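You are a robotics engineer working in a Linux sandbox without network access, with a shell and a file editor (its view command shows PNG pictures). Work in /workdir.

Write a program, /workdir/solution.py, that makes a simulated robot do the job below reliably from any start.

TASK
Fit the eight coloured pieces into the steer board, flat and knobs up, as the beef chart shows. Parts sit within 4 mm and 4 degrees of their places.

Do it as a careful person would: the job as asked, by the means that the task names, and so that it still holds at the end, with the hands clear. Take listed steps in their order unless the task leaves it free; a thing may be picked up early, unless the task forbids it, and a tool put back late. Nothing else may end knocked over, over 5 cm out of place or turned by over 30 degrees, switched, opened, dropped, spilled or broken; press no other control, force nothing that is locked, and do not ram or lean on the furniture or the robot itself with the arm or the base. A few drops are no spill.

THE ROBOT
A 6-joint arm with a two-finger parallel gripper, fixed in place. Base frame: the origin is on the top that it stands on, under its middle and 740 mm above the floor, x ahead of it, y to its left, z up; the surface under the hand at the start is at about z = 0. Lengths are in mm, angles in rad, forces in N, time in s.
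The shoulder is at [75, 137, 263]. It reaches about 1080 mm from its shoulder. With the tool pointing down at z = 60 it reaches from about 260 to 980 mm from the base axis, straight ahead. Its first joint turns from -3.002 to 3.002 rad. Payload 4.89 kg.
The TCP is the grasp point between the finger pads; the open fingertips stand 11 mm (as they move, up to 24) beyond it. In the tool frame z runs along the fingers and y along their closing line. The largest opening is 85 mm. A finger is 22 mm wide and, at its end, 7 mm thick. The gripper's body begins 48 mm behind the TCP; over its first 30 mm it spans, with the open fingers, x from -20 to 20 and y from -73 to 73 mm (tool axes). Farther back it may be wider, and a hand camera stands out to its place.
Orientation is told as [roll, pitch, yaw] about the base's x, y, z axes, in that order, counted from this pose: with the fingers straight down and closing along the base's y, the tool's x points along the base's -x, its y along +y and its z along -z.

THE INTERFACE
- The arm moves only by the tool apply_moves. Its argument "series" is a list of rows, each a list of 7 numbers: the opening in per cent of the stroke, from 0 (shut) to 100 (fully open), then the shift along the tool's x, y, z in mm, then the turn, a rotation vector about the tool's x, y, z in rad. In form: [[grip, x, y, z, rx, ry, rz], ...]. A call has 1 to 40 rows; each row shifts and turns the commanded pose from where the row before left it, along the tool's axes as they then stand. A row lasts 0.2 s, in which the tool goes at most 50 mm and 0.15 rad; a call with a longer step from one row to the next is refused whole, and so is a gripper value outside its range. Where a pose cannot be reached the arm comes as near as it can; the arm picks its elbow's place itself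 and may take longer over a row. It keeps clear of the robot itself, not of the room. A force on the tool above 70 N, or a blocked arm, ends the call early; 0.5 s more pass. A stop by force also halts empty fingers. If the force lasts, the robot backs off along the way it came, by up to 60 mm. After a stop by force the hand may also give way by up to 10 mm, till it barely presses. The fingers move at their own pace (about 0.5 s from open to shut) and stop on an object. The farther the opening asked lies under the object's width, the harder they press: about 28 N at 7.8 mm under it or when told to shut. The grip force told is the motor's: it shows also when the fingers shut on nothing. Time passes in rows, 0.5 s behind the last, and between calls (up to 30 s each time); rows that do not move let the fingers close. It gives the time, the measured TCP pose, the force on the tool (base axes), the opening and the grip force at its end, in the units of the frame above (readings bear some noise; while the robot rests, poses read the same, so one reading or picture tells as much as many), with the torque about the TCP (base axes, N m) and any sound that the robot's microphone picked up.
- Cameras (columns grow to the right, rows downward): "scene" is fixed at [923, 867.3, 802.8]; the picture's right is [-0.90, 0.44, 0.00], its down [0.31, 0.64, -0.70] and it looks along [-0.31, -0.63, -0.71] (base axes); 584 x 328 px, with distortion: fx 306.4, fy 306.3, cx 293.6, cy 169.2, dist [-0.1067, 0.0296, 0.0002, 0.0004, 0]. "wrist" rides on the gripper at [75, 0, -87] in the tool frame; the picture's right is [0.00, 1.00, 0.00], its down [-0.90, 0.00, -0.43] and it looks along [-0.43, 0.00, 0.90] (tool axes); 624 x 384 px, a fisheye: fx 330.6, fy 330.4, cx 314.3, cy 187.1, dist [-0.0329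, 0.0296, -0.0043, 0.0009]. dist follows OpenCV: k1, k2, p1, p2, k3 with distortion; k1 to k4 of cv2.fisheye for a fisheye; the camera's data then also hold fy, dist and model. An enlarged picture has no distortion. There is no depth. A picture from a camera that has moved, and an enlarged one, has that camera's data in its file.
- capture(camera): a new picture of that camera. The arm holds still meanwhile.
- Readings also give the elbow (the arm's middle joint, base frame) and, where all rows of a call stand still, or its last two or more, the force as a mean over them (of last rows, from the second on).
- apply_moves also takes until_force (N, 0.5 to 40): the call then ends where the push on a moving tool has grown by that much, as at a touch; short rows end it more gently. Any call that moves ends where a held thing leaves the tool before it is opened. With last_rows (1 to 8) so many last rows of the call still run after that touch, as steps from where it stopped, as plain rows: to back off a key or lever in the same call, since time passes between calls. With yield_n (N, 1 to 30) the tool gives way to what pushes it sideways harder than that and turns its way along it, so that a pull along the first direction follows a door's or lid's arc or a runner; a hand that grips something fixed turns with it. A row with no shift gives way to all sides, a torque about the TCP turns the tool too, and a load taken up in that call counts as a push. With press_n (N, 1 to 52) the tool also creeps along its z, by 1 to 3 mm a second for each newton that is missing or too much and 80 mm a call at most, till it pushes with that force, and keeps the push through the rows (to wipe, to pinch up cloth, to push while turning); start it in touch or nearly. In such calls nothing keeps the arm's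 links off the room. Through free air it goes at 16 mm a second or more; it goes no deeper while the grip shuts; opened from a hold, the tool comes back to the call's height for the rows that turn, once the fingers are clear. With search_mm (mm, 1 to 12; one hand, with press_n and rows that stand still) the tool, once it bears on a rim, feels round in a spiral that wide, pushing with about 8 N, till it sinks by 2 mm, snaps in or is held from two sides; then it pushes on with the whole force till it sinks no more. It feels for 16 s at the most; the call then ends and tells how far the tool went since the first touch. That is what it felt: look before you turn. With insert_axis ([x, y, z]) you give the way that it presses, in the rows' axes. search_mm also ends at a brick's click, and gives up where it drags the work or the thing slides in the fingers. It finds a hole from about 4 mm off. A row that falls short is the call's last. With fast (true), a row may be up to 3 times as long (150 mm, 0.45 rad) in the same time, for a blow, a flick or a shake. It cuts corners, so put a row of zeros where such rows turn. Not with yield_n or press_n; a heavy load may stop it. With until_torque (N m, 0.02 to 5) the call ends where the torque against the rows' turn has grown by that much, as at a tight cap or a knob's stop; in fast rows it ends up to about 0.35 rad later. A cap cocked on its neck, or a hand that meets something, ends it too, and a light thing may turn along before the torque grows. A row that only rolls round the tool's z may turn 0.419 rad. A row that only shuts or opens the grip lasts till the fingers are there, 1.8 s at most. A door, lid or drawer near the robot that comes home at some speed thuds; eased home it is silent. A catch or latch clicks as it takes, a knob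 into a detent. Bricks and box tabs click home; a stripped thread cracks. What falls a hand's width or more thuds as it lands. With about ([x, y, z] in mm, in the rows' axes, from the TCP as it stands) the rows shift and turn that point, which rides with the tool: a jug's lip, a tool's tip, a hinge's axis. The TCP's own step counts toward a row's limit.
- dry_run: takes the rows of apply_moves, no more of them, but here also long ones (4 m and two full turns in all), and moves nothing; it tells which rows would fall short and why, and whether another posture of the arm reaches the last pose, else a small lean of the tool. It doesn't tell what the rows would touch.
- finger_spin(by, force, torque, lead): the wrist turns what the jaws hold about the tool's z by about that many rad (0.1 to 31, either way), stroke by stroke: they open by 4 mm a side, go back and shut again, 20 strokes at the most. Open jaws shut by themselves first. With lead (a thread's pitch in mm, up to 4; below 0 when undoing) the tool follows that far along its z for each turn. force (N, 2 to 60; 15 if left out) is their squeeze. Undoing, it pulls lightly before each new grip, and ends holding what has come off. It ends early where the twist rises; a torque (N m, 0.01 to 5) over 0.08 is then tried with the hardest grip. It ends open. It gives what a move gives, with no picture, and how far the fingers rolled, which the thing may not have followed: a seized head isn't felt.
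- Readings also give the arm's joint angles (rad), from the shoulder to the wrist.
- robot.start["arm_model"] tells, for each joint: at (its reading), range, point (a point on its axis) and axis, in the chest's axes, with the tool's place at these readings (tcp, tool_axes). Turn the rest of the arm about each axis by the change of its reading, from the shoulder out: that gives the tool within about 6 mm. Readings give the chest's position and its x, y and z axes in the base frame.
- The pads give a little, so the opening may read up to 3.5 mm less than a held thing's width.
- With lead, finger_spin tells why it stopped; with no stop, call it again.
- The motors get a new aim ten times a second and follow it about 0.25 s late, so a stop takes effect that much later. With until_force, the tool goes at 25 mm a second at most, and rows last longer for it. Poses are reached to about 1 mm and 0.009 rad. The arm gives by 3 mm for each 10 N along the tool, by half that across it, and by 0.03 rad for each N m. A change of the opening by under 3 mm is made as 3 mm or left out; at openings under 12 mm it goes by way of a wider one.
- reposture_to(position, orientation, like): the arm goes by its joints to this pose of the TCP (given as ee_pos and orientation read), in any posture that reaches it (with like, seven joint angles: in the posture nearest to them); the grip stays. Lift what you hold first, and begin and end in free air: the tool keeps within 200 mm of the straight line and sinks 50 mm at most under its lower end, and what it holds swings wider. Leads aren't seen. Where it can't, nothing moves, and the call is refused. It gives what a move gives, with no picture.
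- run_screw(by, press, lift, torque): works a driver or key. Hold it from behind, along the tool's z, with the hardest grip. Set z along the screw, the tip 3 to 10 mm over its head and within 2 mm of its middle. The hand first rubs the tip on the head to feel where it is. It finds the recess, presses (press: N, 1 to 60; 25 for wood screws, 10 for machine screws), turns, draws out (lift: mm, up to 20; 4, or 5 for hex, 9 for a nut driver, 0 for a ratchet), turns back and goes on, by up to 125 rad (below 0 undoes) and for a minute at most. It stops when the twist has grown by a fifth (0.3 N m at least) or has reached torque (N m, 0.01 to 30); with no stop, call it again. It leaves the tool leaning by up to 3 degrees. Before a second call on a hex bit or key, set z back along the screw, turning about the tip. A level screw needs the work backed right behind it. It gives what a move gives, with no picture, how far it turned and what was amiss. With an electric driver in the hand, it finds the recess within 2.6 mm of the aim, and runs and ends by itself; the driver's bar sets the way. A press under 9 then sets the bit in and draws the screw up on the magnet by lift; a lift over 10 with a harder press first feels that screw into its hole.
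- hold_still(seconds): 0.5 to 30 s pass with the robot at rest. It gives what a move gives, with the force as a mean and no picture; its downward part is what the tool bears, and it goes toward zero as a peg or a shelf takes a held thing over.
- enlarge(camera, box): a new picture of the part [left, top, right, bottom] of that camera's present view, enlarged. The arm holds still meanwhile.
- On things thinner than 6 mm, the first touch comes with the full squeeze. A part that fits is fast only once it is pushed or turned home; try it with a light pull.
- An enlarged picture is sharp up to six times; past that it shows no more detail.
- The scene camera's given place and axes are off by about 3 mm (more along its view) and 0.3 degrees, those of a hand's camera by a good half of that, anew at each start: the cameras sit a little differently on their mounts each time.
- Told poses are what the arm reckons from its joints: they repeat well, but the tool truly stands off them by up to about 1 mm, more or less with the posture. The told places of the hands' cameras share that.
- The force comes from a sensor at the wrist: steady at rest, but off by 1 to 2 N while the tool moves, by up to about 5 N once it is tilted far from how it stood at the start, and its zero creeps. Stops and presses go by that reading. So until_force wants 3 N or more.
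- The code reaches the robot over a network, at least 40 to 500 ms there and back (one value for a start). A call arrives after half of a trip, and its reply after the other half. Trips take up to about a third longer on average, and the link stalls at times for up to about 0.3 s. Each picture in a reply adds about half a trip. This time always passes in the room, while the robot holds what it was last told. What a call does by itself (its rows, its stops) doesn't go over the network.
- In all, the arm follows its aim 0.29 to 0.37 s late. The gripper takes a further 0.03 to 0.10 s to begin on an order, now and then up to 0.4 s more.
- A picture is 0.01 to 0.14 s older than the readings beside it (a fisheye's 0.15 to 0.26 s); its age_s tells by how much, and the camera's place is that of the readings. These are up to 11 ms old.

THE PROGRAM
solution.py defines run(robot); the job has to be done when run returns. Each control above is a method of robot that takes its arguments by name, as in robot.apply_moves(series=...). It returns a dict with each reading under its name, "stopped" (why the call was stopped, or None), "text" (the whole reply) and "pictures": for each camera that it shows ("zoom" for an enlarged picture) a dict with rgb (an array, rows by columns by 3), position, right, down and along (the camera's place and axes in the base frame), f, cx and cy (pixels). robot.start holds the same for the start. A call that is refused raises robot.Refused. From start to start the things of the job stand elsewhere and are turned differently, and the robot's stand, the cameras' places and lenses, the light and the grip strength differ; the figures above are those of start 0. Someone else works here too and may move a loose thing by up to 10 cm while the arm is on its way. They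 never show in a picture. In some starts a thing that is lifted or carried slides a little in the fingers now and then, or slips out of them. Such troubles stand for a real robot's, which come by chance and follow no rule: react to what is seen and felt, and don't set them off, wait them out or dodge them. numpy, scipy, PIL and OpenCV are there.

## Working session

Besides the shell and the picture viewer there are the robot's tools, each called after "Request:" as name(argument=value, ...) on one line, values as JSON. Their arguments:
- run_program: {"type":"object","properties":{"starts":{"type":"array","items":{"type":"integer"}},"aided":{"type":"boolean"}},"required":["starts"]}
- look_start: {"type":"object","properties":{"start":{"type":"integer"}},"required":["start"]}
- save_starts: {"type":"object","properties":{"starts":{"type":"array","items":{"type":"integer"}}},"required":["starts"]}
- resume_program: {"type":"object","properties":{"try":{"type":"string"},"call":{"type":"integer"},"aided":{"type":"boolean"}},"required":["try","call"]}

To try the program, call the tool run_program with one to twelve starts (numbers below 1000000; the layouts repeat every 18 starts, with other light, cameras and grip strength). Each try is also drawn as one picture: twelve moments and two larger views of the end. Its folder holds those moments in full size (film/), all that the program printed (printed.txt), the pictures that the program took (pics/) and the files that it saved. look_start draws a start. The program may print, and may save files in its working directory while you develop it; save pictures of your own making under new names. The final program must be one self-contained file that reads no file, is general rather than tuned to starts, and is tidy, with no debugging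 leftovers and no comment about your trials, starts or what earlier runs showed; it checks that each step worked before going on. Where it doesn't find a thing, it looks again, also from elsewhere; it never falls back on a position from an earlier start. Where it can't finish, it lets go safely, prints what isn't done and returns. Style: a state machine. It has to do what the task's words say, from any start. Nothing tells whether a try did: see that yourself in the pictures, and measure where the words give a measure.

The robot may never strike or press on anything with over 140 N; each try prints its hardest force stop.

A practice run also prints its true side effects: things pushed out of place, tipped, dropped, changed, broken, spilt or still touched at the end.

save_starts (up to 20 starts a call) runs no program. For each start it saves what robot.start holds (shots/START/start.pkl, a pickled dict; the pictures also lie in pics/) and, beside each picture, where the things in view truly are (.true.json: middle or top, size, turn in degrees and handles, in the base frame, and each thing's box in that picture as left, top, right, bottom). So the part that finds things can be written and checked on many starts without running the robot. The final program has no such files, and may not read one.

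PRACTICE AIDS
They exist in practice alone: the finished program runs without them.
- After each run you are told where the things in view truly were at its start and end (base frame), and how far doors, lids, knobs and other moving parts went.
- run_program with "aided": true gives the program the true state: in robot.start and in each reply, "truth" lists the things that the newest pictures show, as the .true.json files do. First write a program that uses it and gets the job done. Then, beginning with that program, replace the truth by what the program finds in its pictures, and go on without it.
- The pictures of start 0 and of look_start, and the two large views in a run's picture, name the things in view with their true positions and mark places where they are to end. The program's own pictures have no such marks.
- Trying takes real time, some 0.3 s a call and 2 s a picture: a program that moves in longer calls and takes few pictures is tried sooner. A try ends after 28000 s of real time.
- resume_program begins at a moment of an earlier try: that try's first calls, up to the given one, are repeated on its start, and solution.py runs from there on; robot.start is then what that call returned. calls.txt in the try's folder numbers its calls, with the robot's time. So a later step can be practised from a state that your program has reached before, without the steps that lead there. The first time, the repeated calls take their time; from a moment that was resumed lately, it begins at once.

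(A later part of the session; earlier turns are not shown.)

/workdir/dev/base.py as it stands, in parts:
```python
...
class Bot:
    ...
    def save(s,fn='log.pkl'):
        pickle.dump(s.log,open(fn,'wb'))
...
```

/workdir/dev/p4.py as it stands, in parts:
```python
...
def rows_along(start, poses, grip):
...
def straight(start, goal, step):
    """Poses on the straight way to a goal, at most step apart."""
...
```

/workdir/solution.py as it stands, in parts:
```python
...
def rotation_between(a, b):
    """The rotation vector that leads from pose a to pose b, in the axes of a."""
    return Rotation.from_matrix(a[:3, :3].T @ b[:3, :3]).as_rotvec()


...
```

```bash
cd /workdir && cat dev/p2.py
```

```text
# --------------------------------------------------------------------------- pictures

# Hue (degrees) and saturation ranges, once the camera's colour cast is taken out.
COLOURS = dict(chuck=(-3, 14, 0.42, 1), rib=(14, 29, 0.45, 1), loin=(39, 62, 0.40, 1), sirloin=(85, 145, 0.22, 1),
               plate=(160, 194, 0.27, 1), round=(209, 235, 0.36, 1), flank=(255, 305, 0.19, 1),
               brisket=(-40, -1, 0.17, 0.50), wood=(27, 40, 0.21, 0.50))
# The upper outline of a finger in the hand camera's picture: x/z at shut jaws, its growth per mm of
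# opening, and y/z.
FINGER_SKYLINE = np.array([(0.0, 0.0040, 0.07), (0.075, 0.0042, 0.07), (0.115, 0.0044, 0.12), (0.135, 0.0050, 0.25),
                           (0.20, 0.0056, 0.31), (0.42, 0.0052, 0.31), (0.70, 0.0050, 0.50), (2.0, 0.0, 0.9)])


def colour_cast(rgb):
    """The colour of the grey things in a picture."""
    pixels = rgb[::3, ::3].reshape(-1, 3).astype(float)
    pixels = pixels[(pixels.max(1) > 60) & (pixels.max(1) < 245)]
    tints = pixels / pixels.mean(1, keepdims=True)
    grey = tints[np.ptp(tints, axis=1) < 0.27]
    return np.clip(np.median(grey, 0), 0.92, 1.08) if len(grey) > 200 else np.ones(3)


def past_fingers(slopes, opening):
    """Whether the hand camera's rays (x/z and y/z) pass the fingers."""
    x, y = np.abs(slopes[..., 0]), slopes[..., 1]
    across = FINGER_SKYLINE[:, 0] + FINGER_SKYLINE[:, 1] * opening
    return ((x < across[0] - 0.022) & (y < 0.6)) | (y < np.interp(x, across, FINGER_SKYLINE[:, 2]) - 0.02)


class View:
    """A picture with its camera. For the hand camera, opening tells where the fingers hide the view."""

    def __init__(self, picture, cast, opening=None):
        self.rgb = (picture["rgb"] / cast).astype(np.float32)
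        self.size = np.array(self.rgb.shape[1::-1])
        self.origin = np.array(picture["position"], float)
        self.axes = Rotation.from_matrix([picture[k] for k in ("right", "down", "along")]).as_matrix()
        self.focal = np.array([picture["f"], picture.get("fy", picture["f"])])
        self.centre = np.array([picture["cx"], picture["cy"]])
        self.model, self.dist = picture.get("model"), picture.get("dist")
        self.opening = opening
        self.hsv = cv2.cvtColor(cv2.GaussianBlur(self.rgb, (0, 0), 0.6) / 255, cv2.COLOR_RGB2HSV)
        self.masks = {}

    def bend(self, r):
        """The lens's distortion, as a factor on the distance r from the picture's centre."""
        k = self.dist
        if self.model == "fisheye":
            t = np.arctan(r) + 1e-9
            return t * (1 + k[0] * t**2 + k[1] * t**4 + k[2] * t**6 + k[3] * t**8) / (r + 1e-9)
        if self.model == "radial":
            r = np.minimum(r, 2.0)
            return 1 + k[0] * r**2 + k[1] * r**4 + k[4] * r**6
        return np.ones_like(r)

    def slopes(self, points):
        local = (points - self.origin) @ self.axes.T
        return local[..., :2] / np.maximum(local[..., 2:], 1e-3)

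    def project(self, points):
        xy = self.slopes(points)
        return self.centre + self.focal * xy * self.bend(np.linalg.norm(xy, axis=-1, keepdims=True))

    def ground(self, pixels, z):
        """The points at height z that these pixels show."""
        bent = (np.asarray(pixels, float) - self.centre) / self.focal
        xy = bent
        for _ in range(12 if self.model else 0):
            xy = bent / self.bend(np.linalg.norm(xy, axis=-1, keepdims=True))
        rays = at_height(xy, 1) @ self.axes
        return self.origin + rays * (z - self.origin[2]) / np.minimum(rays[..., 2:], -1e-3)

    def sees(self, points):
        """Whether points are in the picture and not behind the fingers."""
        pixels = self.project(points)
        seen = ((pixels > 2) & (pixels < self.size - 3)).all(-1)
        return seen if self.opening is None else seen & past_fingers(self.slopes(points), self.opening)

    def mask(self, colour):
        if colour not in self.masks:
            hue, saturation, value = np.moveaxis(self.hsv, -1, 0)
            low, high, least, most = COLOURS[colour]
            self.masks[colour] = (((hue - low) % 360 < high - low) & (saturation > least) & (saturation <= most)
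                                  & (value > 0.16))
        return self.masks[colour]

    def pick(self, image, points):
        """The values of an image at the pixels that show these points."""
        pixels = np.clip(np.round(self.project(points)), 0, self.size - 1).astype(int)
        return image[pixels[..., 1], pixels[..., 0]]

    def share(self, colour, points):
        """The share of the points that is seen to have this colour."""
        return (self.pick(self.mask(colour), points) & self.sees(points)).mean(-1)

    def sample(self, pixels):
        return np.stack([ndimage.map_coordinates(self.rgb[..., c], [pixels[..., 1], pixels[..., 0]], order=1,
                                                 mode="nearest") for c in range(3)], -1)

    def blobs(self, colour):
        """The patches of a colour, as arrays of pixels."""
        count, labels, stats, _ = cv2.connectedComponentsWithStats(self.mask(colour).astype(np.uint8))
        largest = 1 + np.argsort(-stats[1:, cv2.CC_STAT_AREA])[:12]
        return [np.argwhere(labels == i)[:, ::-1] for i in largest if stats[i, cv2.CC_STAT_AREA] >= 8]


# --------------------------------------------------------------------------- fitting models to edges

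STEP = 0.5      # pixels between the samples across an edge


def chroma(rgb):
    return rgb / (rgb.sum(-1, keepdims=True) + 20)


def steepest(signal, reach):
    """For each profile, the index of its steepest rise, nearer ones first."""
    slope = ndimage.gaussian_filter1d(signal, 2.0, axis=1, order=1)
    offset = (np.arange(signal.shape[1]) - signal.shape[1] // 2) * STEP / reach
    return np.argmax(np.where(np.abs(offset) <= 1, slope * (1 - 0.5 * offset**2), -1e9), 1)


def settle(profiles, index):
    """The place of each edge to a part of a sample, and the colours inside and outside of it."""
    window = np.take_along_axis(profiles, (index[:, None] + np.arange(-5, 6))[..., None], 1)
    inner, outer = window[:, :2].mean(1), window[:, -2:].mean(1)
    step = outer - inner
    blend = ((window[:, 2:-2] - inner[:, None]) * step[:, None]).sum(-1) / ((step**2).sum(-1)[:, None] + 1e-6)
    return index + 3.5 - np.clip(blend, 0, 1).sum(1), inner, outer


class PrintModel:
    """The dark steer on the board's top; hidden(points) tells which points other things cover."""

    def __init__(self, hidden=None):
        self.hidden = hidden

    def edges(self, view, pose):
        points, normals = at_height(PRINT_EDGE, BOARD_TOP), at_height(PRINT_NORMAL, 0)
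        if self.hidden is None:
            return points, normals
        free = ~(self.hidden(apply(pose, points)) | self.hidden(apply(pose, points + normals)))
        return points[free], normals[free]

    def locate(self, profiles, reach):
        place, inner, outer = settle(profiles, steepest(profiles.mean(-1), reach))
        return place, (outer.mean(-1) > 1.25 * inner.mean(-1) + 5) & (outer[:, 0] > outer[:, 2])


class ChartModel(PrintModel):
    def edges(self, view, pose):
        points, normals = PRINT_EDGE[:OUTER_EDGES], PRINT_NORMAL[:OUTER_EDGES]
        return on_chart(points), on_chart(points + normals) - on_chart(points)


class PieceModel:
    """A piece's silhouette; of a sunk piece, only the edges of its top."""

    def __init__(self, view, shape, pose, sunk=False, hidden=None):
        self.shape, self.sunk, self.hidden = shape, sunk, hidden
        face = apply(pose, shape.face)
        good = view.pick(view.mask(shape.name), face) & view.sees(face)
        self.colour = np.median(view.pick(view.rgb, face[good] if good.any() else face), 0)

    def edges(self, view, pose):
        eye = apply(inverse(pose), view.origin)
        normals = at_height(self.shape.normal, 0)
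        sight = eye - at_height(self.shape.edge, THICKNESS / 2)
        lean = np.arctan2((sight * normals).sum(1), sight[:, 2])
        near = lean > 0
        out, up = EDGE_RADIUS * (np.cos(lean) - 1), EDGE_RADIUS * (1 - np.abs(np.sin(lean)))
        points = at_height(self.shape.edge, np.where(near, up, THICKNESS - up)) + out[:, None] * normals
        if self.sunk:
            points[near] = (at_height(self.shape.edge, THICKNESS - 0.3 * EDGE_RADIUS)
                            - 0.3 * EDGE_RADIUS * normals)[near]
        free = ~hidden_by_knob(eye, points)
        if self.hidden is not None:
            free &= ~self.hidden(apply(pose, points + normals))
        return points[free], normals[free]

    def locate(self, profiles, reach):
        tint, own = chroma(profiles), chroma(self.colour)
        if self.sunk:
            signal = np.minimum(np.linalg.norm(profiles - self.colour, axis=-1), 70)
        else:
            away = unit(tint[:, -6:].mean(1) - own)
            signal = ((tint - own) * away[:, None]).sum(-1)
        place, inner, outer = settle(profiles, steepest(signal, reach))
        hue = unit(own - own.mean())
        inside = chroma(inner) - chroma(inner).mean(-1, keepdims=True)
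        good = (unit(inside) @ hue > 0.9) & (inside @ hue > 0.4 * (own @ hue))
        return place, good & (np.linalg.norm(outer - inner, axis=-1) > 14)


def hidden_by_knob(eye, points):
    """Whether a piece's knob stands between the eye and points; all in the piece's frame."""
    heights = np.linspace(THICKNESS, KNOB_TOP, 5)[:, None, None]
    passes = points + (eye - points) * (heights - points[:, 2:]) / (eye[2] - points[:, 2:])
    return (np.linalg.norm(passes[..., :2], axis=-1) < KNOB_RADIUS + 1.5).any(0)


def hidden_by(view, pieces):
    """A test for points that these pieces (pairs of shape and pose) cover in a view."""
    cover = np.zeros(view.rgb.shape[:2], np.uint8)
    knob = rectangle(-KNOB_RADIUS, -KNOB_RADIUS, KNOB_RADIUS, KNOB_RADIUS)
    for shape, pose, lowest in pieces:
        body = grown(shape.outline, 0.7)
        for solid in (np.r_[at_height(body, lowest), at_height(body, THICKNESS)],
                      np.r_[at_height(knob, THICKNESS), at_height(knob, KNOB_TOP)]):
            pixels = np.clip(view.project(apply(pose, solid)), -1e4, 1e4).round().astype(np.int32)
            cv2.fillConvexPoly(cover, cv2.convexHull(pixels), 1)
    return lambda points: view.pick(cover, points) > 0


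class Fit:
    """A fitted pose, with the share and number of the visible edge points that agree with it."""

    def __init__(self, pose, share=0.0, count=0, spread=None):
        self.pose, self.share, self.count = pose, share, count
        self.spread = np.full(6, np.inf) if spread is None else spread


def fit_edges(view, model, pose, sigma, reaches, axes=np.eye(3)):
    """Moves a pose till the model's edges lie on the picture's.

    sigma says how far the pose may be off along and about the given axes; reaches are the distances
    (mm) over which edges are looked for, round by round.
    """
    start, moved, sigma = pose, np.zeros(6), np.asarray(sigma, float)

    def posed(m):
        return make_pose(start[:3, 3] + axes @ m[:3], Rotation.from_rotvec(axes @ m[3:]).as_matrix() @ start[:3, :3])

    for reach in reaches:
        points, normals = model.edges(view, pose)
        seen = view.sees(apply(pose, points + normals)) & view.sees(apply(pose, points - normals))
        points, normals = points[seen], normals[seen]
        if len(points) < 12:
            return Fit(pose)
        pixels = view.project(apply(pose, points))
        outward = view.project(apply(pose, points + normals)) - pixels
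        along = unit(view.project(apply(pose, points + np.cross(UP, normals))) - pixels)
        across = unit(outward - along * (outward * along).sum(1, keepdims=True))
        reach = max(reach * np.median((outward * across).sum(1)), 2.0)
        half = int(reach / STEP) + 7
        offsets = np.arange(-half, half + 1) * STEP
        place, good = model.locate(view.sample(pixels[:, None] + offsets[:, None] * across[:, None]), reach)
        found = pixels + ((place - half) * STEP)[:, None] * across

        def misses(m):
            return ((view.project(apply(posed(m), points)) - found) * across).sum(1)

        for tolerance in np.maximum(reach * np.array([0.6, 0.3, 0.2, 0.15]), 0.4):
            miss = misses(moved)
            small = np.array([1e-2] * 3 + [1e-4] * 3)
            slopes = np.stack([misses(moved + d) - miss for d in np.diag(small)], 1) / small
            weight = good / (1 + (miss / tolerance)**2)**2 / (2 * tolerance)**2
            normal = slopes.T @ (weight[:, None] * slopes) + np.diag(sigma**-2)
            moved = moved - np.linalg.solve(normal, slopes.T @ (weight * miss) + moved / sigma**2)
        pose = posed(moved)
    agree = good & (np.abs(misses(moved)) < 1.0)
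    return Fit(pose, agree.mean(), agree.sum(), np.sqrt(np.diag(np.linalg.inv(normal))))


# --------------------------------------------------------------------------- finding things

REACH = 1180.0      # nothing of the job lies farther from the base


def board_template(step):
    """What the board looks like from above: +1 on wood, below 0 on the print and round the board."""
    half = int(250 / step)
    grid = np.stack(np.meshgrid(*[np.arange(-half, half + 1) * step] * 2), -1)
    depth = depth_in(BOARD_OUTLINE, grid)
    template = np.where(depth > 0, 1.0, np.where(depth > -22, -1.5, 0.0))
    for part in [HEAD, TAIL] + LEGS:
        template[depth_in(part, grid) > 0] = -4
    template[depth_in(RIM, grid) > 0] = 0
    return template.astype(np.float32)


def find_board(view):
    """Looks for the board all over a picture."""
    step = 5.0
    axis = np.arange(-REACH, REACH, step)
    grid = at_height(np.stack(np.meshgrid(axis, axis), -1), BOARD_TOP)
    wood = view.pick(view.mask("wood"), grid)
    plan = (np.where(wood, 1.0, -0.6) * view.sees(grid)).astype(np.float32)
    wood = cv2.blur((plan > 0).astype(np.float32), (21, 21)) > 0.45
    wood &= np.linalg.norm(grid[..., :2], axis=-1) < REACH - 150
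    if not wood.any():
        return None
    template = board_template(step)
    half = len(template) // 2
    low, high = np.argwhere(wood).min(0) - 30, np.argwhere(wood).max(0) + 31
    low, high = np.maximum(low, 0), np.minimum(high, len(axis))
    plan = np.pad(plan, half)[low[0]:high[0] + 2 * half, low[1]:high[1] + 2 * half]
    guesses = []
    for degrees in range(0, 360, 4):
        turned = cv2.warpAffine(template, cv2.getRotationMatrix2D((half, half), -degrees, 1), template.shape)
        _, score, _, (column, row) = cv2.minMaxLoc(cv2.matchTemplate(plan, turned, cv2.TM_CCORR))
        guesses.append((score, flat_pose(axis[low[1] + column], axis[low[0] + row], 0, np.radians(degrees))))
    peaks = [g for i, g in enumerate(guesses) if g[0] >= max(guesses[i - 1][0], guesses[(i + 1) % len(guesses)][0])]
    fits = [fit_edges(view, PrintModel(), pose, [10, 10, 1, 0.003, 0.003, 0.05], [8, 5, 3, 2])
            for _, pose in sorted(peaks, key=lambda g: -g[0])[:3]]
    best = max(fits, key=lambda fit: fit.count)
    return best.pose if best.share > 0.3 and best.count > 150 else None


def find_chart(view):
    """Looks for the chart by its coloured cuts, each of which has to show at its place in the drawing."""
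    cuts = {name: on_chart(grid_in(shape.cut, 11, 3)) for name, shape in SHAPES.items()}
    yaws = np.radians(np.arange(0, 360, 3))
    turns = turn(2, yaws)
    best, pose = 0, None
    for name, points in cuts.items():
        middle = points.mean(0)
        for blob in view.blobs(name)[:3]:
            places = view.ground(blob.mean(0), middle[2]) - turns @ middle
            score = sum(view.share(other, p @ turns.transpose(0, 2, 1) + places[:, None]) for other, p in cuts.items())
            if score.max() > best:
                best, pose = score.max(), flat_pose(*places[score.argmax()], yaws[score.argmax()])
    if best < 2.2:
        return None
    fit = fit_edges(view, ChartModel(), pose, [15, 15, 1, 0.003, 0.003, 0.1], [12, 8, 5, 3])
    return levelled(fit.pose, 0) if fit.count > 60 else None


def behind_chart(view, chart, points):
    """Whether the chart's face, or its margin, lies between the camera and points."""
    eye, local = apply(inverse(chart), view.origin), apply(inverse(chart), points)
    normal = np.array([0, -np.sin(CHART_SLOPE), np.cos(CHART_SLOPE)])
    foot = np.array([0, -CHART_HALF_DEPTH, 0])
    t = ((foot - eye) @ normal) / ((local - eye) @ normal)
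    hit = eye + t[..., None] * (local - eye)
    return (t > 0) & (np.abs(hit[..., 0]) < CHART_HALF_WIDTH) & (hit[..., 2] > 30) & (hit[..., 2] < CHART_HEIGHT)


def spot_piece(view, shape, chart):
    """Places where a patch of a piece's colour and size shows, likeliest first."""
    spots = []
    for blob in view.blobs(shape.name):
        place = view.ground(blob.mean(0), THICKNESS / 2)
        if np.linalg.norm(place[:2]) > REACH or (chart is not None and behind_chart(view, chart, place)):
            continue
        corners = view.ground(blob.mean(0) + np.array([(0, 0), (1, 0), (0, 1)]), THICKNESS / 2)
        size = len(blob) * abs(np.cross(corners[1] - corners[0], corners[2] - corners[0])[2]) / shape.area
        extent = np.linalg.norm(view.ground(blob, THICKNESS / 2) - place, axis=1).max()
        if 0.12 < size < 2.2 and extent < shape.radius + 35:
            spots.append((abs(np.log(size)), place))
    return [place for _, place in sorted(spots, key=lambda spot: spot[0])]


def markings(view, shape, pose):
    """How well a piece's knob and label show where a pose puts them, from 0 to 1."""
    knob, label = apply(pose, shape.knob), apply(pose, shape.label)
    face = np.median(view.pick(view.hsv[..., 1], apply(pose, shape.face)))
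    lettered = ((view.pick(view.hsv[..., 1], label) < 0.6 * face) & view.sees(label)).mean()
    return 0.5 * (1 - view.share(shape.name, knob)) + 0.5 * min(lettered / 0.15, 1)


def measure_piece(view, shape, place, z=0.0, sunk=False):
    """The pose of a piece that lies near a place, whichever way it is turned; None if it isn't there."""
    patches = [blob for blob in view.blobs(shape.name)
               if np.linalg.norm(view.ground(blob.mean(0), z + THICKNESS)[:2] - place[:2]) < shape.radius]
    if not patches:
        return None
    pixels = np.concatenate([blob for blob in patches if len(blob) > 0.1 * len(patches[0])])
    ways = turn(2, np.linspace(0, 2 * np.pi, 36, endpoint=False))[:, :2, 0]
    hull = cv2.convexHull(pixels.astype(np.int32))[:, 0]
    extents = (view.ground(hull, z + THICKNESS)[:, :2] @ ways.T).max(0)
    corners = shape.corners[len(shape.outline):] if sunk else shape.corners
    guesses = []
    for yaw in np.radians(np.arange(0, 360, 4)):
        pose = flat_pose(place[0], place[1], z, yaw)
        for _ in range(2):
            points = apply(pose, corners)
            flat = view.origin + (points - view.origin) * ((z + THICKNESS - view.origin[2])
                                                           / (points[:, 2:] - view.origin[2]))
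            gap = extents - (flat[:, :2] @ ways.T).max(0)
            shift = 2 * gap @ ways / len(ways)
            pose = shifted(pose, [*shift, 0])
        guesses.append((np.abs(gap - ways @ shift).mean(), pose))
    peaks = [g for i, g in enumerate(guesses) if g[0] <= min(guesses[i - 1][0], guesses[(i + 1) % len(guesses)][0])]
    fits = [fit_edges(view, PieceModel(view, shape, pose, sunk), pose, [5, 5, 2, 0.005, 0.005, 0.1], [5, 3, 1.5, 1])
            for _, pose in sorted(peaks, key=lambda g: g[0])[:4]]
    return max(fits, key=lambda fit: fit.share + markings(view, shape, fit.pose))
```

```bash
cd /workdir && cat dev/p3.py
```

```text
# --------------------------------------------------------------------------- the arm and what it must miss

AXIS_X, SHOULDER_Z, UPPER_ARM, FOREARM, WRIST_SIDE, WRIST_LINK, TOOL_LENGTH = 60, 263, 425, 392, 134, 100, 242
JOINT_RANGE = np.array([(-2.9, 2.9), (-1.6, 1.93), (0.14, 2.82), (-1.1, 4.7), (0.3, 2.85), (-3.0, 3.0)])
STAND = np.array([(-135, -222, -50), (150, 127, 101)], float)     # the plate under the robot
MAST = np.array([-83.0, -183.0])
FINGERTIP = 23.5        # from the TCP to the tips of nearly shut fingers
CLUTTER = 34.0          # loose pieces reach up to here

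# Balls (x, y, z, radius) that cover the hand, in the tool's frame.
HAND_BALLS = np.array([(0, 0, z, 43) for z in (-262, -225, -190, -155, -125)] + [
    (0, 0, -92, 40), (84, 0, -105, 31), (55, 0, -118, 20), (0, 40, -62, 26), (0, -40, -62, 26), (0, 0, -62, 26),
    (0, 38, -32, 21), (0, -38, -32, 21)], float)
FINGER_BALLS = np.array([(0, y, z, 14) for y in (-21, 21) for z in (-6, 13)], float)


def tool_pose(position, yaw, tilt):
    return make_pose(position, turn(2, yaw) @ turn(1, tilt) @ DOWN)


def solve_arm(poses):
    """Joint angles for tool poses (n x 4 x 4), whether they exist, and balls that cover the arm."""
    wrist = poses[:, :3, 3] - TOOL_LENGTH * poses[:, :3, 2] - (AXIS_X, 0, SHOULDER_Z)
    span = np.maximum(np.hypot(wrist[:, 0], wrist[:, 1]), WRIST_SIDE + 1e-3)
    swing = np.arctan2(wrist[:, 1], wrist[:, 0]) - np.arcsin(WRIST_SIDE / span)
    m = turn(2, -swing) @ poses[:, :3, :3] @ DOWN
    pitch, side, roll = np.arctan2(m[:, 0, 2], m[:, 2, 2]), np.arcsin(-m[:, 1, 2]), np.arctan2(m[:, 1, 0], m[:, 1, 1])
    out = np.sqrt(span**2 - WRIST_SIDE**2) - WRIST_LINK * np.cos(pitch)
    up = wrist[:, 2] + WRIST_LINK * np.sin(pitch)
    elbow = np.arccos(np.clip((out**2 + up**2 - UPPER_ARM**2 - FOREARM**2) / (2 * UPPER_ARM * FOREARM), -1, 1))
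    lift = np.arctan2(out, up) - np.arctan2(FOREARM * np.sin(elbow), UPPER_ARM + FOREARM * np.cos(elbow))
    joints = np.c_[swing, lift, elbow, lift + elbow - pitch, np.pi / 2 - side, -roll]
    valid = ((joints > JOINT_RANGE[:, 0]) & (joints < JOINT_RANGE[:, 1])).all(1) & (span > WRIST_SIDE + 15)

    def link(angle):
        return np.c_[np.sin(angle), np.zeros_like(angle), np.cos(angle)]

    upper, fore, aside = UPPER_ARM * link(lift), FOREARM * link(lift + elbow), np.array([0, 1.0, 0])
    balls = [(upper * t + 138 * aside, 57) for t in np.linspace(0, 1, 8)]
    balls += [(upper + y * aside, 58) for y in (10, 75)]
    balls += [(upper + fore * t + 7 * aside, 42) for t in np.linspace(0.15, 0.9, 8)]
    balls += [(upper + fore + y * aside, 43) for y in (-12, 36, 85, 134)]
    balls += [(upper + fore + WRIST_SIDE * aside + 50 * link(pitch + np.pi / 2), 43)]
    centres = np.stack([c for c, _ in balls], 1) @ turn(2, swing).transpose(0, 2, 1) + (AXIS_X, 0, SHOULDER_Z)
    return joints, valid, centres, np.array([r for _, r in balls], float)


def carried_balls(shape, in_hand):
    """Balls that cover a held piece, in the tool's frame."""
    points = apply(in_hand, at_height(outline_points(grown(shape.outline, -6), 25)[0], THICKNESS / 2))
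    return np.c_[points, np.full(len(points), 10.0)]


class Room:
    """What the arm has to keep clear of: the chart, the wall behind it, the table's clutter, and itself."""

    def __init__(self):
        self.chart = None

    def clearance(self, poses, load=np.zeros((0, 4))):
        """For each tool pose: the least gap to the chart and wall, and the least gap to all else."""
        joints, valid, arm, arm_radii = solve_arm(poses)
        local = np.r_[HAND_BALLS, FINGER_BALLS, load]
        hand = local[:, :3] @ poses[:, :3, :3].transpose(0, 2, 1) + poses[:, None, :3, 3]
        balls, radii = np.concatenate([arm, hand], 1), np.r_[arm_radii, local[:, 3]]
        solid = len(arm_radii) + len(HAND_BALLS)
        outer, outer_radii = balls[:, 14:], radii[14:]
        beyond = np.maximum(STAND[0] - outer, outer - STAND[1])
        column = np.hypot(np.hypot(outer[..., 0] - AXIS_X, outer[..., 1]), np.maximum(outer[..., 2] - SHOULDER_Z, 0))
        to_upper_arm = np.linalg.norm(balls[:, 20:, None] - arm[:, None, :7], axis=-1).min(-1) - arm_radii[0]
        to_forearm = np.linalg.norm(hand[:, 5:, None] - arm[:, None, 10:19], axis=-1).min(-1) - arm_radii[10]
        rest = np.min([
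            (balls[:, :solid, 2] - radii[:solid]).min(1) - CLUTTER + 12,
            (np.linalg.norm(np.maximum(beyond, 0), axis=-1) + np.minimum(beyond.max(-1), 0) - outer_radii).min(1),
            (column - 65 - outer_radii).min(1),
            (np.linalg.norm(balls[..., :2] - MAST, axis=-1) - 28 - radii)[:, 3:].min(1),
            (to_upper_arm - radii[20:]).min(1),
            (to_forearm - local[5:, 3]).min(1)], 0)
        return self.chart_gap(balls, radii), np.where(valid, rest, -1e3), joints

    def chart_gap(self, balls, radii):
        if self.chart is None:
            return (balls[:, 10:, 2] - radii[10:]).min(1) - CHART_HEIGHT
        x, y, z = np.moveaxis(apply(inverse(self.chart), balls), -1, 0)
        face = z * np.cos(CHART_SLOPE) - (y + CHART_HALF_DEPTH) * np.sin(CHART_SLOPE)
        section = np.maximum(face, z - CHART_HEIGHT)
        end = np.abs(x) - CHART_HALF_WIDTH
        chart = np.hypot(np.maximum(section, 0), np.maximum(end, 0)) + np.minimum(np.maximum(section, end), 0)
        wall = 150 - 0.08 * np.abs(x) - y
        wall[:, :10] += 60
        return (np.minimum(chart, wall) - radii).min(1)


def to_polar(pose):
    """A tool pose as bearing, range, height, yaw, tilt and lean; the yaw is wound as the wrist is."""
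    x, y, z = pose[:3, 3] - (AXIS_X, 0, 0)
    yaw, tilt, lean = Rotation.from_matrix(pose[:3, :3] @ DOWN).as_euler("ZYX")
    joints = solve_arm(pose[None])[0][0]
    wound = joints[0] - joints[5]
    return np.array([np.arctan2(y, x), np.hypot(x, y), z, wound + wrap(yaw - wound), tilt, lean])


def from_polar(polar):
    bearing, distance, z, yaw, tilt, lean = polar.reshape(-1, 6).T
    poses = np.tile(np.eye(4), (len(z), 1, 1))
    poses[:, :3, 3] = np.c_[AXIS_X + distance * np.cos(bearing), distance * np.sin(bearing), z]
    poses[:, :3, :3] = turn(2, yaw) @ turn(1, tilt) @ turn(0, lean) @ DOWN
    return poses


def polar_length(a, b):
    """About how far the hand travels between polar poses, with turns counted as lengths."""
    scale = np.ones(np.broadcast(a, b).shape) * (1, 1, 1, 150, 330, 330)
    scale[..., 0] = np.maximum(a[..., 1], b[..., 1])
    return np.linalg.norm((b - a) * scale, axis=-1)


class Router:
    """Finds clear ways for the hand, no lower than their lower end."""

    def __init__(self, room):
        self.room = room
        self.random = np.random.default_rng(0)

    def clear(self, a, b, load, margins, samples):
        """For pairs of polar poses: whether the way between them keeps the margins."""
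        a, b = np.broadcast_arrays(np.atleast_2d(a), np.atleast_2d(b))
        steps = a[:, None] + np.linspace(0, 1, samples)[:, None] * (b - a)[:, None]
        chart, rest, joints = self.room.clearance(from_polar(steps), load)
        jumps = np.abs(np.diff(joints[:, 5].reshape(len(a), samples))).max(1) > 2
        return ((chart >= margins[0]) & (rest >= margins[1])).reshape(len(a), samples).all(1) & ~jumps

    def routes(self, start, goal, load):
        """Yields lists of polar poses that lead from start to goal, short ones first."""
        a, b = to_polar(start), to_polar(goal)
        chart, rest, _ = self.room.clearance(np.array([start, goal]), load)
        for wanted in (35, 18):
            margins = min(wanted, chart.min() - 3), min(wanted / 2, rest.min() - 3)
            if self.clear(a, b, load, margins, 60)[0]:
                yield [a, b]
            for way in self.detours(a, b, load, margins):
                if self.clear(way[:-1], way[1:], load, margins, 60).all():
                    yield way

    def detours(self, a, b, load, margins):
        count, floor = 240, min(a[2], b[2])
        spread = self.random.uniform(0.1, 1, (count, 1)) * (0.5, 220, 200, 1.3, 0.4, 0)
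        vias = a + self.random.uniform(0, 1, (count, 6)) * (b - a) + self.random.normal(size=(count, 6)) * spread
        vias[:, 2] = floor + np.abs(vias[:, 2] - floor) * self.random.integers(0, 2, count)
        vias = vias[self.clear(vias, vias, load, margins, 2)]
        if not len(vias):
            return
        cost = polar_length(a, vias) + polar_length(vias, b) + (vias[:, 2] - floor) * (4 if len(load) else 0)
        vias = vias[np.argsort(cost)]
        first, last = self.clear(a, vias, load, margins, 14), self.clear(vias, b, load, margins, 14)
        for via in vias[first & last][:4]:
            yield [a, via, b]
        pairs = np.array([(u, v) for u in vias[first][:12] for v in vias[last][:12]])
        if len(pairs):
            for u, v in pairs[self.clear(pairs[:, 0], pairs[:, 1], load, margins, 14)][:3]:
                yield [a, u, v, b]


# --------------------------------------------------------------------------- grips

CARRY = 56.0            # height of a carried piece's underside: just over the knobs of the fitted ones
STAND_OFF = 70.0        # the hand looks at a piece from this far back along its fingers


def knob_grip(yaw, tilt):
    """A tool pose in a piece's frame: pads on the knob's head, fingertips just over the piece's face."""
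    contact, lowest = 27.5, THICKNESS + 2.5
    across = 4.0 * tilt
    depth = (contact - lowest - (11 - abs(across)) * abs(np.sin(tilt))) / np.cos(tilt)
    pose = tool_pose([0, 0, contact], yaw, tilt)
    return shifted(pose, pose[:3, :3] @ [across, 0, depth - FINGERTIP])


def backed_off(pose, by):
    return shifted(pose, -by * pose[:3, 2])


GRIP_TILTS = np.radians([-30, -20, -10, 0, 10, 20, 28, 35, 42, 48, 54])
GRIP_ANGLES = np.array([(yaw, tilt) for tilt in GRIP_TILTS for yaw in np.radians(np.arange(0, 360, 5))])
GRIPS = np.array([knob_grip(*angles) for angles in GRIP_ANGLES])


def grip_costs(room, shape, pose):
    """How awkward each of the GRIPS is for a piece at this pose; infinite where it can't be had."""
    tools = pose @ GRIPS
    backed, lifted = tools.copy(), tools.copy()
    backed[:, :3, 3] -= STAND_OFF * tools[:, :3, 2]
    lifted[:, 2, 3] += CARRY - pose[2, 3]
    chart, rest, joints = (np.array(r) for r in zip(*(room.clearance(t) for t in (tools, backed, lifted))))
    chart, rest = chart.min(0), rest.min(0)
    spin = np.abs(joints[..., 5]).max(0)
    elbow = joints[..., 2]
    cost = (np.maximum(45 - chart, 0) / 15)**2 + (np.maximum(35 - rest, 0) / 15)**2
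    cost += (np.maximum(spin - 2.5, 0) / 0.4)**2 + (np.maximum(0.5 - elbow.min(0), 0) / 0.25)**2
    cost += (np.maximum(elbow.max(0) - 2.6, 0) / 0.15)**2 + 0.1 * spin
    wound = np.ptp(joints[..., 5], axis=0) > 2
    return np.where((chart > 8) & (rest > 3) & ~wound, cost, np.inf)


# --------------------------------------------------------------------------- viewpoints

CAMERA = make_pose([75, 0, -87], np.array([(0, -0.903, -0.43), (1, 0, 0), (0, -0.43, 0.903)]))   # in the tool's frame
VIEW_TURNS = np.array([tool_pose([0, 0, 0], yaw, tilt) for tilt in np.radians([-25, -10, 0, 12, 25, 38, 50])
                       for yaw in np.radians(np.arange(0, 360, 10))])


def viewpoints(room, points, distances, start, facing=UP):
    """Tool poses from which the hand camera, past open fingers, sees these points; the best first."""
    sight = VIEW_TURNS[:, :3, :3] @ CAMERA[:3, :3] @ unit(np.array([0, -0.15, 1]))
    tools = np.tile(VIEW_TURNS, (len(distances), 1, 1))
    sight, distance = np.tile(sight, (len(distances), 1)), np.repeat(distances, len(VIEW_TURNS))
    eyes = points.mean(0) - distance[:, None] * sight
    tools[:, :3, 3] = eyes - tools[:, :3, :3] @ CAMERA[:3, 3]
    local = (points - eyes[:, None]) @ (tools @ CAMERA)[:, :3, :3]
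    slopes = local[..., :2] / local[..., 2:]
    seen = (past_fingers(slopes, 85) & (np.abs(slopes) < (0.62, 0.55)).all(-1)).mean(1)
    chart, rest, joints = room.clearance(tools)
    rays = eyes[:, None] + np.linspace(0, 0.8, 16)[:, None] * (distance[:, None] * sight)[:, None]
    blocked = ((rays > STAND[0]) & (rays < STAND[1])).all(-1).any(1)
    if room.chart is not None:
        blocked |= room.chart_gap(rays, np.zeros(16)) < 0
    way = np.abs(joints - solve_arm(start[None])[0]).sum(1)
    cost = 30 * (1 - seen) + 12 * (1 + sight @ facing) + distance / 100 + 0.4 * way + np.maximum(60 - chart, 0) / 20
    good = np.flatnonzero((chart > 30) & (rest > 15) & (tools[:, 2, 3] > 100) & ~blocked)
    return tools[good[np.argsort(cost[good])]]
```

```bash
cd /workdir && cat dev/p4.py; cat dev/e5.py; ls runs dev
```

```text
# --------------------------------------------------------------------------- driving the robot

WIDE, AJAR, SHUT = 100, 42, 0       # openings, in per cent
NO_LOAD = np.zeros((0, 4))


class Setback(Exception):
    """A step didn't work; the job takes stock and goes on."""


def rows_along(start, poses, grip):
    rows = []
    for pose in poses:
        shift = start[:3, :3].T @ (pose[:3, 3] - start[:3, 3])
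        rows.append([float(v) for v in (grip, *shift, *rotation_between(start, pose))])
        start = pose
    return rows


def straight(start, goal, step):
    """Poses on the straight way to a goal, at most step apart."""
    spin = rotation_between(start, goal)
    shift = goal[:3, 3] - start[:3, 3]
    count = int(max(np.linalg.norm(shift) / step, np.linalg.norm(spin) / (0.003 * step))) + 1
    return [make_pose(start[:3, 3] + t * shift, start[:3, :3] @ Rotation.from_rotvec(t * spin).as_matrix())
            for t in np.arange(1, count + 1) / count]


def sampled(way, step):
    """Poses along a route, at most step apart, slower at both ends."""
    way = np.array(way)
    marks = np.r_[0, np.cumsum(polar_length(way[:-1], way[1:]) + 1e-6)]
    count = int(marks[-1] / step) + 3
    strides = np.minimum(np.minimum(np.arange(count) + 1, count - np.arange(count)), 3)
    at = np.cumsum(strides) / strides.sum() * marks[-1]
    return list(from_polar(np.stack([np.interp(at, marks, column) for column in way.T], 1)))


class Arm:
    """The robot's controls, in poses."""

    def __init__(self, robot, room):
        self.robot, self.room, self.router = robot, room, Router(room)
        self.reading = robot.start
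        self.grip = WIDE
        self.load = NO_LOAD
        self.casts = {name: colour_cast(picture["rgb"]) for name, picture in robot.start["pictures"].items()}

    @property
    def pose(self):
        rotation = Rotation.from_euler("xyz", self.reading["orientation"]).as_matrix() @ DOWN
        return make_pose(self.reading["ee_pos"], rotation)

    def send(self, poses, **options):
        """Moves through poses; tells why the move was stopped, if it was."""
        rows = rows_along(self.pose, poses, self.grip)
        for first in range(0, len(rows), 40):
            self.reading = self.robot.apply_moves(series=rows[first:first + 40], **options)
            if self.reading["stopped"]:
                return self.reading["stopped"]
        return None

    def follow(self, poses):
        stopped = self.send(poses)
        if stopped or np.linalg.norm(self.pose[:3, 3] - poses[-1][:3, 3]) > 6:
            raise Setback(f"a move ended early ({stopped or 'out of reach'})")

    def move(self, goal, step=25):
        self.follow(straight(self.pose, goal, step))

    def feel(self, goal, force):
        """Moves gently toward a goal; tells whether something was touched on the way."""
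        return self.send(straight(self.pose, goal, 4), until_force=force) is not None

    def adjust(self, goal):
        """A small, exact move. The arm leaves out tiny steps, so it goes by way of a larger one."""
        detour = shifted(goal, 4 * UP) @ flat_pose(0, 0, 0, 0.035)
        self.follow(straight(self.pose, detour, 30) + [goal] * 4)

    def set_grip(self, grip):
        self.grip = grip
        self.send([self.pose])

    def accepts(self, poses):
        """Whether the robot itself finds a list of poses in reach."""
        kept = poses[::-1][::len(poses) // 40 + 1][::-1]
        try:
            return "fall short" not in self.robot.dry_run(series=rows_along(self.pose, kept, self.grip))["text"]
        except self.robot.Refused:
            return False

    def route(self, start, goal, load):
        """Poses on a clear way between two poses in free air, or None."""
        way = next(self.router.routes(start, goal, load), None)
        return None if way is None else sampled(way, 32 if len(load) else 42)

    def travel(self, goal, then=()):
        """Goes to a goal by a clear way, if the poses that follow can be reached from there too."""
        for _, way in zip(range(3), self.router.routes(self.pose, goal, self.load)):
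            poses = sampled(way, 32 if len(self.load) else 42)
            if self.accepts(poses[::2] + [goal] + list(then)):
                self.follow(poses + [goal])
                return True
        return False

    def view_from_afar(self, points, distances, facing=UP):
        """Takes the hand to where its camera sees these points."""
        self.grip = WIDE
        return any(self.travel(goal) for goal in viewpoints(self.room, points, distances, self.pose, facing)[:24:4])

    def view(self, camera, picture):
        return View(picture, self.casts[camera], self.reading["width"] if camera == "wrist" else None)

    def capture(self, camera):
        return self.view(camera, self.robot.capture(camera=camera)["pictures"][camera])

    def enlarge(self, camera, box):
        reply = self.robot.enlarge(camera=camera, box=[int(round(v)) for v in box])
        return self.view(camera, reply["pictures"]["zoom"])
import pickle
def run(robot):
    room=Room(); arm=Arm(robot,room); log=[]
    T={t['name'].split()[0]:t for t in robot.start['truth']}
    P=lambda n: flat_pose(*T[n]['centre'][:2],0,np.radians(T[n]['yaw']))
    room.chart=find_chart(arm.capture('scene'))
    rng=np.random.default_rng(1)
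    def shots(name,targets,dist,box):
        for c in targets:
            for k in range(30):
                yaw,tilt=rng.uniform(-3,3),rng.uniform(-.2,.75)
                tp=tool_pose([0,0,0],yaw,tilt); cam=tp@CAMERA
                tp=shifted(tp,c-rng.uniform(*dist)*(cam[:3,:3]@unit(np.array([0,-.15,1])))-cam[:3,3])
                ch,rs,_=room.clearance(tp[None])
                if ch[0]>35 and rs[0]>15 and tp[2,3]>72 and arm.travel(tp): break
            else: continue
            arm.reading=robot.hold_still(seconds=.5)
            log.append((name,robot.enlarge(camera='wrist',box=box)['pictures']['zoom'],arm.reading['width']))
    B=P('steer')
    shots('board',[apply(B,np.array([x,y,20.])) for x in(-130,-60,10,80,140) for y in(-60,10,70)],(160,230),[144,14,484,354])
    shots('board',[apply(B,np.array([0,0,20.]))]*4,(300,380),[144,14,484,354])
    for n in (['chuck','rib','brisket','round'] if T['steer']['centre'][0]<480 else ['loin','sirloin','plate','flank']):
        shots(n,[np.array([*T[n]['centre'][:2],8.])]*6,(170,260),[174,14,454,294])
    c=room.chart
    for d in (380,450):
        print(arm.view_from_afar(apply(c,on_chart(PRINT_EDGE[::10])),[d],c[:3,:3]@[0,-.88,.48]))
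        log.append(('chart',robot.enlarge(camera='wrist',box=[134,4,494,364])['pictures']['zoom'],85))
    pickle.dump((log,T,arm.casts,c),open('log.pkl','wb'))
dev:
base.py
e1.py
e2.py
e3.py
e4.py
e5.py
layout.pkl
layout.py
layouts.pkl
meas.py
p1.py
p2.py
p3.py
p4.py
polys.pkl
t.py
t_plan.py
t_scene.py

runs:
002_start2
003_start15
004_start0
005_start16
005_start17
006_start17
007_start17
008_start17
009_start16
009_start17
```

```bash
cd /workdir && python - <<'E'
s=open('dev/p4.py').read()
s=s.replace('''def rows_along(start, poses, grip):
    rows = []
    for pose in poses:
        shift = start[:3, :3].T @ (pose[:3, 3] - start[:3, 3])
        rows.append([float(v) for v in (grip, *shift, *rotation_between(start, pose))])
        start = pose
    return rows
''','''def rows_along(start, poses, grip):
    rows = []
    for pose in poses:
        shift = start[:3, :3].T @ (pose[:3, 3] - start[:3, 3])
        rows.append([float(v) for v in (grip, *shift, *rotation_between(start, pose))])
        start = pose
    return rows
''')
s=s.replace('''        rows = rows_along(self.pose, poses, self.grip)
        for first''','''        legs = zip([self.pose] + poses[:-1], poses)
        rows = rows_along(self.pose, [pose for a, b in legs for pose in straight(a, b, 47)], self.grip)
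        for first''')
open('dev/p4.py','w').write(s)
E
cat dev/p[1-4].py dev/e5.py > solution.py
```

```text
(no output)
```

Request:
run_program(starts=[17,16], aided=true)

```text
start 17: the program ran to its end; ended at 299 s after 180 calls; force stops 0; side effects: none; picture: runs/010_start17/film.png
truly, at the start (base frame, mm): steer board middle [456.0, 34.0, 10.0], turned -46.0 degrees; chuck piece middle [636.0, -357.0, 16.0], turned -165.0 degrees; rib piece middle [686.0, -178.0, 16.0], turned -96.0 degrees; loin piece middle [188.0, 182.0, 16.0], turned 65.0 degrees; sirloin piece middle [836.0, 77.0, 16.0], turned 75.0 degrees; round piece middle [329.0, 463.0, 16.0], turned 57.0 degrees; flank piece middle [83.0, 376.0, 16.0], turned 159.0 degrees; plate piece middle [314.0, 297.0, 16.0], turned 156.0 degrees; brisket piece middle [473.0, -305.0, 16.0], turned 17.0 degrees
truly, at the end (base frame, mm): steer board middle [456.0, 34.0, 10.0], turned -46.0 degrees; chuck piece middle [636.0, -357.0, 16.0], turned -165.0 degrees; rib piece middle [686.0, -178.0, 16.0], turned -96.0 degrees; loin piece middle [188.0, 182.0, 16.0], turned 65.0 degrees; sirloin piece middle [836.0, 77.0, 16.0], turned 75.0 degrees; round piece middle [329.0, 463.0, 16.0], turned 57.0 degrees; flank piece middle [83.0, 376.0, 16.0], turned 159.0 degrees; plate piece middle [314.0, 297.0, 16.0], turned 156.0 degrees; brisket piece middle [473.0, -305.0, 16.0], turned 17.0 degrees; beef chart middle [604.0, 258.0, 133.0], turned -47.0 degrees
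True
True

start 16: the program ran to its end; ended at 337 s after 183 calls; force stops 0; side effects: none; picture: runs/010_start16/film.png
truly, at the start (base frame, mm): steer board middle [507.0, 151.0, 10.0], turned -138.0 degrees; chuck piece middle [264.0, -20.0, 16.0], turned 108.0 degrees; rib piece middle [603.0, -32.0, 16.0], turned 90.0 degrees; loin piece middle [764.0, 133.0, 16.0], turned -20.0 degrees; sirloin piece middle [424.0, -128.0, 16.0], turned 62.0 degrees; round piece middle [943.0, 250.0, 16.0], turned 44.0 degrees; flank piece middle [801.0, 441.0, 16.0], turned 55.0 degrees; plate piece middle [815.0, 248.0, 16.0], turned -129.0 degrees; brisket piece middle [247.0, -264.0, 16.0], turned -129.0 degrees; beef chart middle [803.0, -103.0, 133.0], turned -128.0 degrees
truly, at the end (base frame, mm): steer board middle [507.0, 151.0, 10.0], turned -138.0 degrees; chuck piece middle [264.0, -20.0, 16.0], turned 108.0 degrees; rib piece middle [603.0, -32.0, 16.0], turned 90.0 degrees; loin piece middle [764.0, 133.0, 16.0], turned -20.0 degrees; sirloin piece middle [424.0, -128.0, 16.0], turned 62.0 degrees; round piece middle [943.0, 250.0, 16.0], turned 44.0 degrees; flank piece middle [801.0, 441.0, 16.0], turned 55.0 degrees; plate piece middle [815.0, 248.0, 16.0], turned -129.0 degrees; brisket piece middle [247.0, -264.0, 16.0], turned -129.0 degrees; beef chart middle [803.0, -103.0, 133.0], turned -128.0 degrees
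True
True
```

```bash
cd /workdir && cat > dev/lib.py <<'E'
import os
_d=os.path.dirname(os.path.abspath(__file__))
exec(compile(''.join(open(f'{_d}/p{i}.py').read() for i in (1,2,3,4,5) if os.path.exists(f'{_d}/p{i}.py')),'sol','exec'))
E
cat > dev/c1.py <<'E'
from lib import *
import pickle
from PIL import Image
ims=[]
for s in (17,16):
    log,T,casts,c=pickle.load(open(f'../runs/010_start{s}/log.pkl','rb'))
    print([l[0] for l in log])
    ims+= [cv2.resize(l[1]['rgb'],(208,208),interpolation=cv2.INTER_AREA) for l in log]
while len(ims)%10: ims.append(ims[0]*0)
Image.fromarray(np.concatenate([np.concatenate(ims[i:i+10],1) for i in range(0,len(ims),10)])).save('/tmp/a.png')
print(T['steer'],T['chuck'])
E
cd dev && python c1.py
```

```text
['board', 'board', 'board', 'board', 'board', 'board', 'board', 'board', 'board', 'board', 'board', 'board', 'board', 'board', 'board', 'board', 'board', 'board', 'board', 'chuck', 'chuck', 'chuck', 'chuck', 'chuck', 'chuck', 'rib', 'rib', 'rib', 'rib', 'rib', 'rib', 'brisket', 'brisket', 'brisket', 'brisket', 'brisket', 'brisket', 'round', 'round', 'round', 'round', 'round', 'round', 'chart', 'chart']
['board', 'board', 'board', 'board', 'board', 'board', 'board', 'board', 'board', 'board', 'board', 'board', 'board', 'board', 'board', 'board', 'board', 'board', 'board', 'loin', 'loin', 'loin', 'loin', 'loin', 'loin', 'sirloin', 'sirloin', 'sirloin', 'sirloin', 'sirloin', 'sirloin', 'plate', 'plate', 'plate', 'plate', 'plate', 'plate', 'flank', 'flank', 'flank', 'flank', 'flank', 'flank', 'chart', 'chart']
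{'name': 'steer board', 'centre': [507.0, 151.0, 10.0], 'size': [390.0, 250.0, 20.0], 'yaw': -138.0, 'tilt': 0, 'foot_top_z': [0.0, 20.0]} {'name': 'chuck piece', 'centre': [264.0, -20.0, 16.0], 'size': [74.0, 77.0, 32.0], 'yaw': 108.0, 'tilt': 0, 'foot_top_z': [0.0, 32.0]}
```

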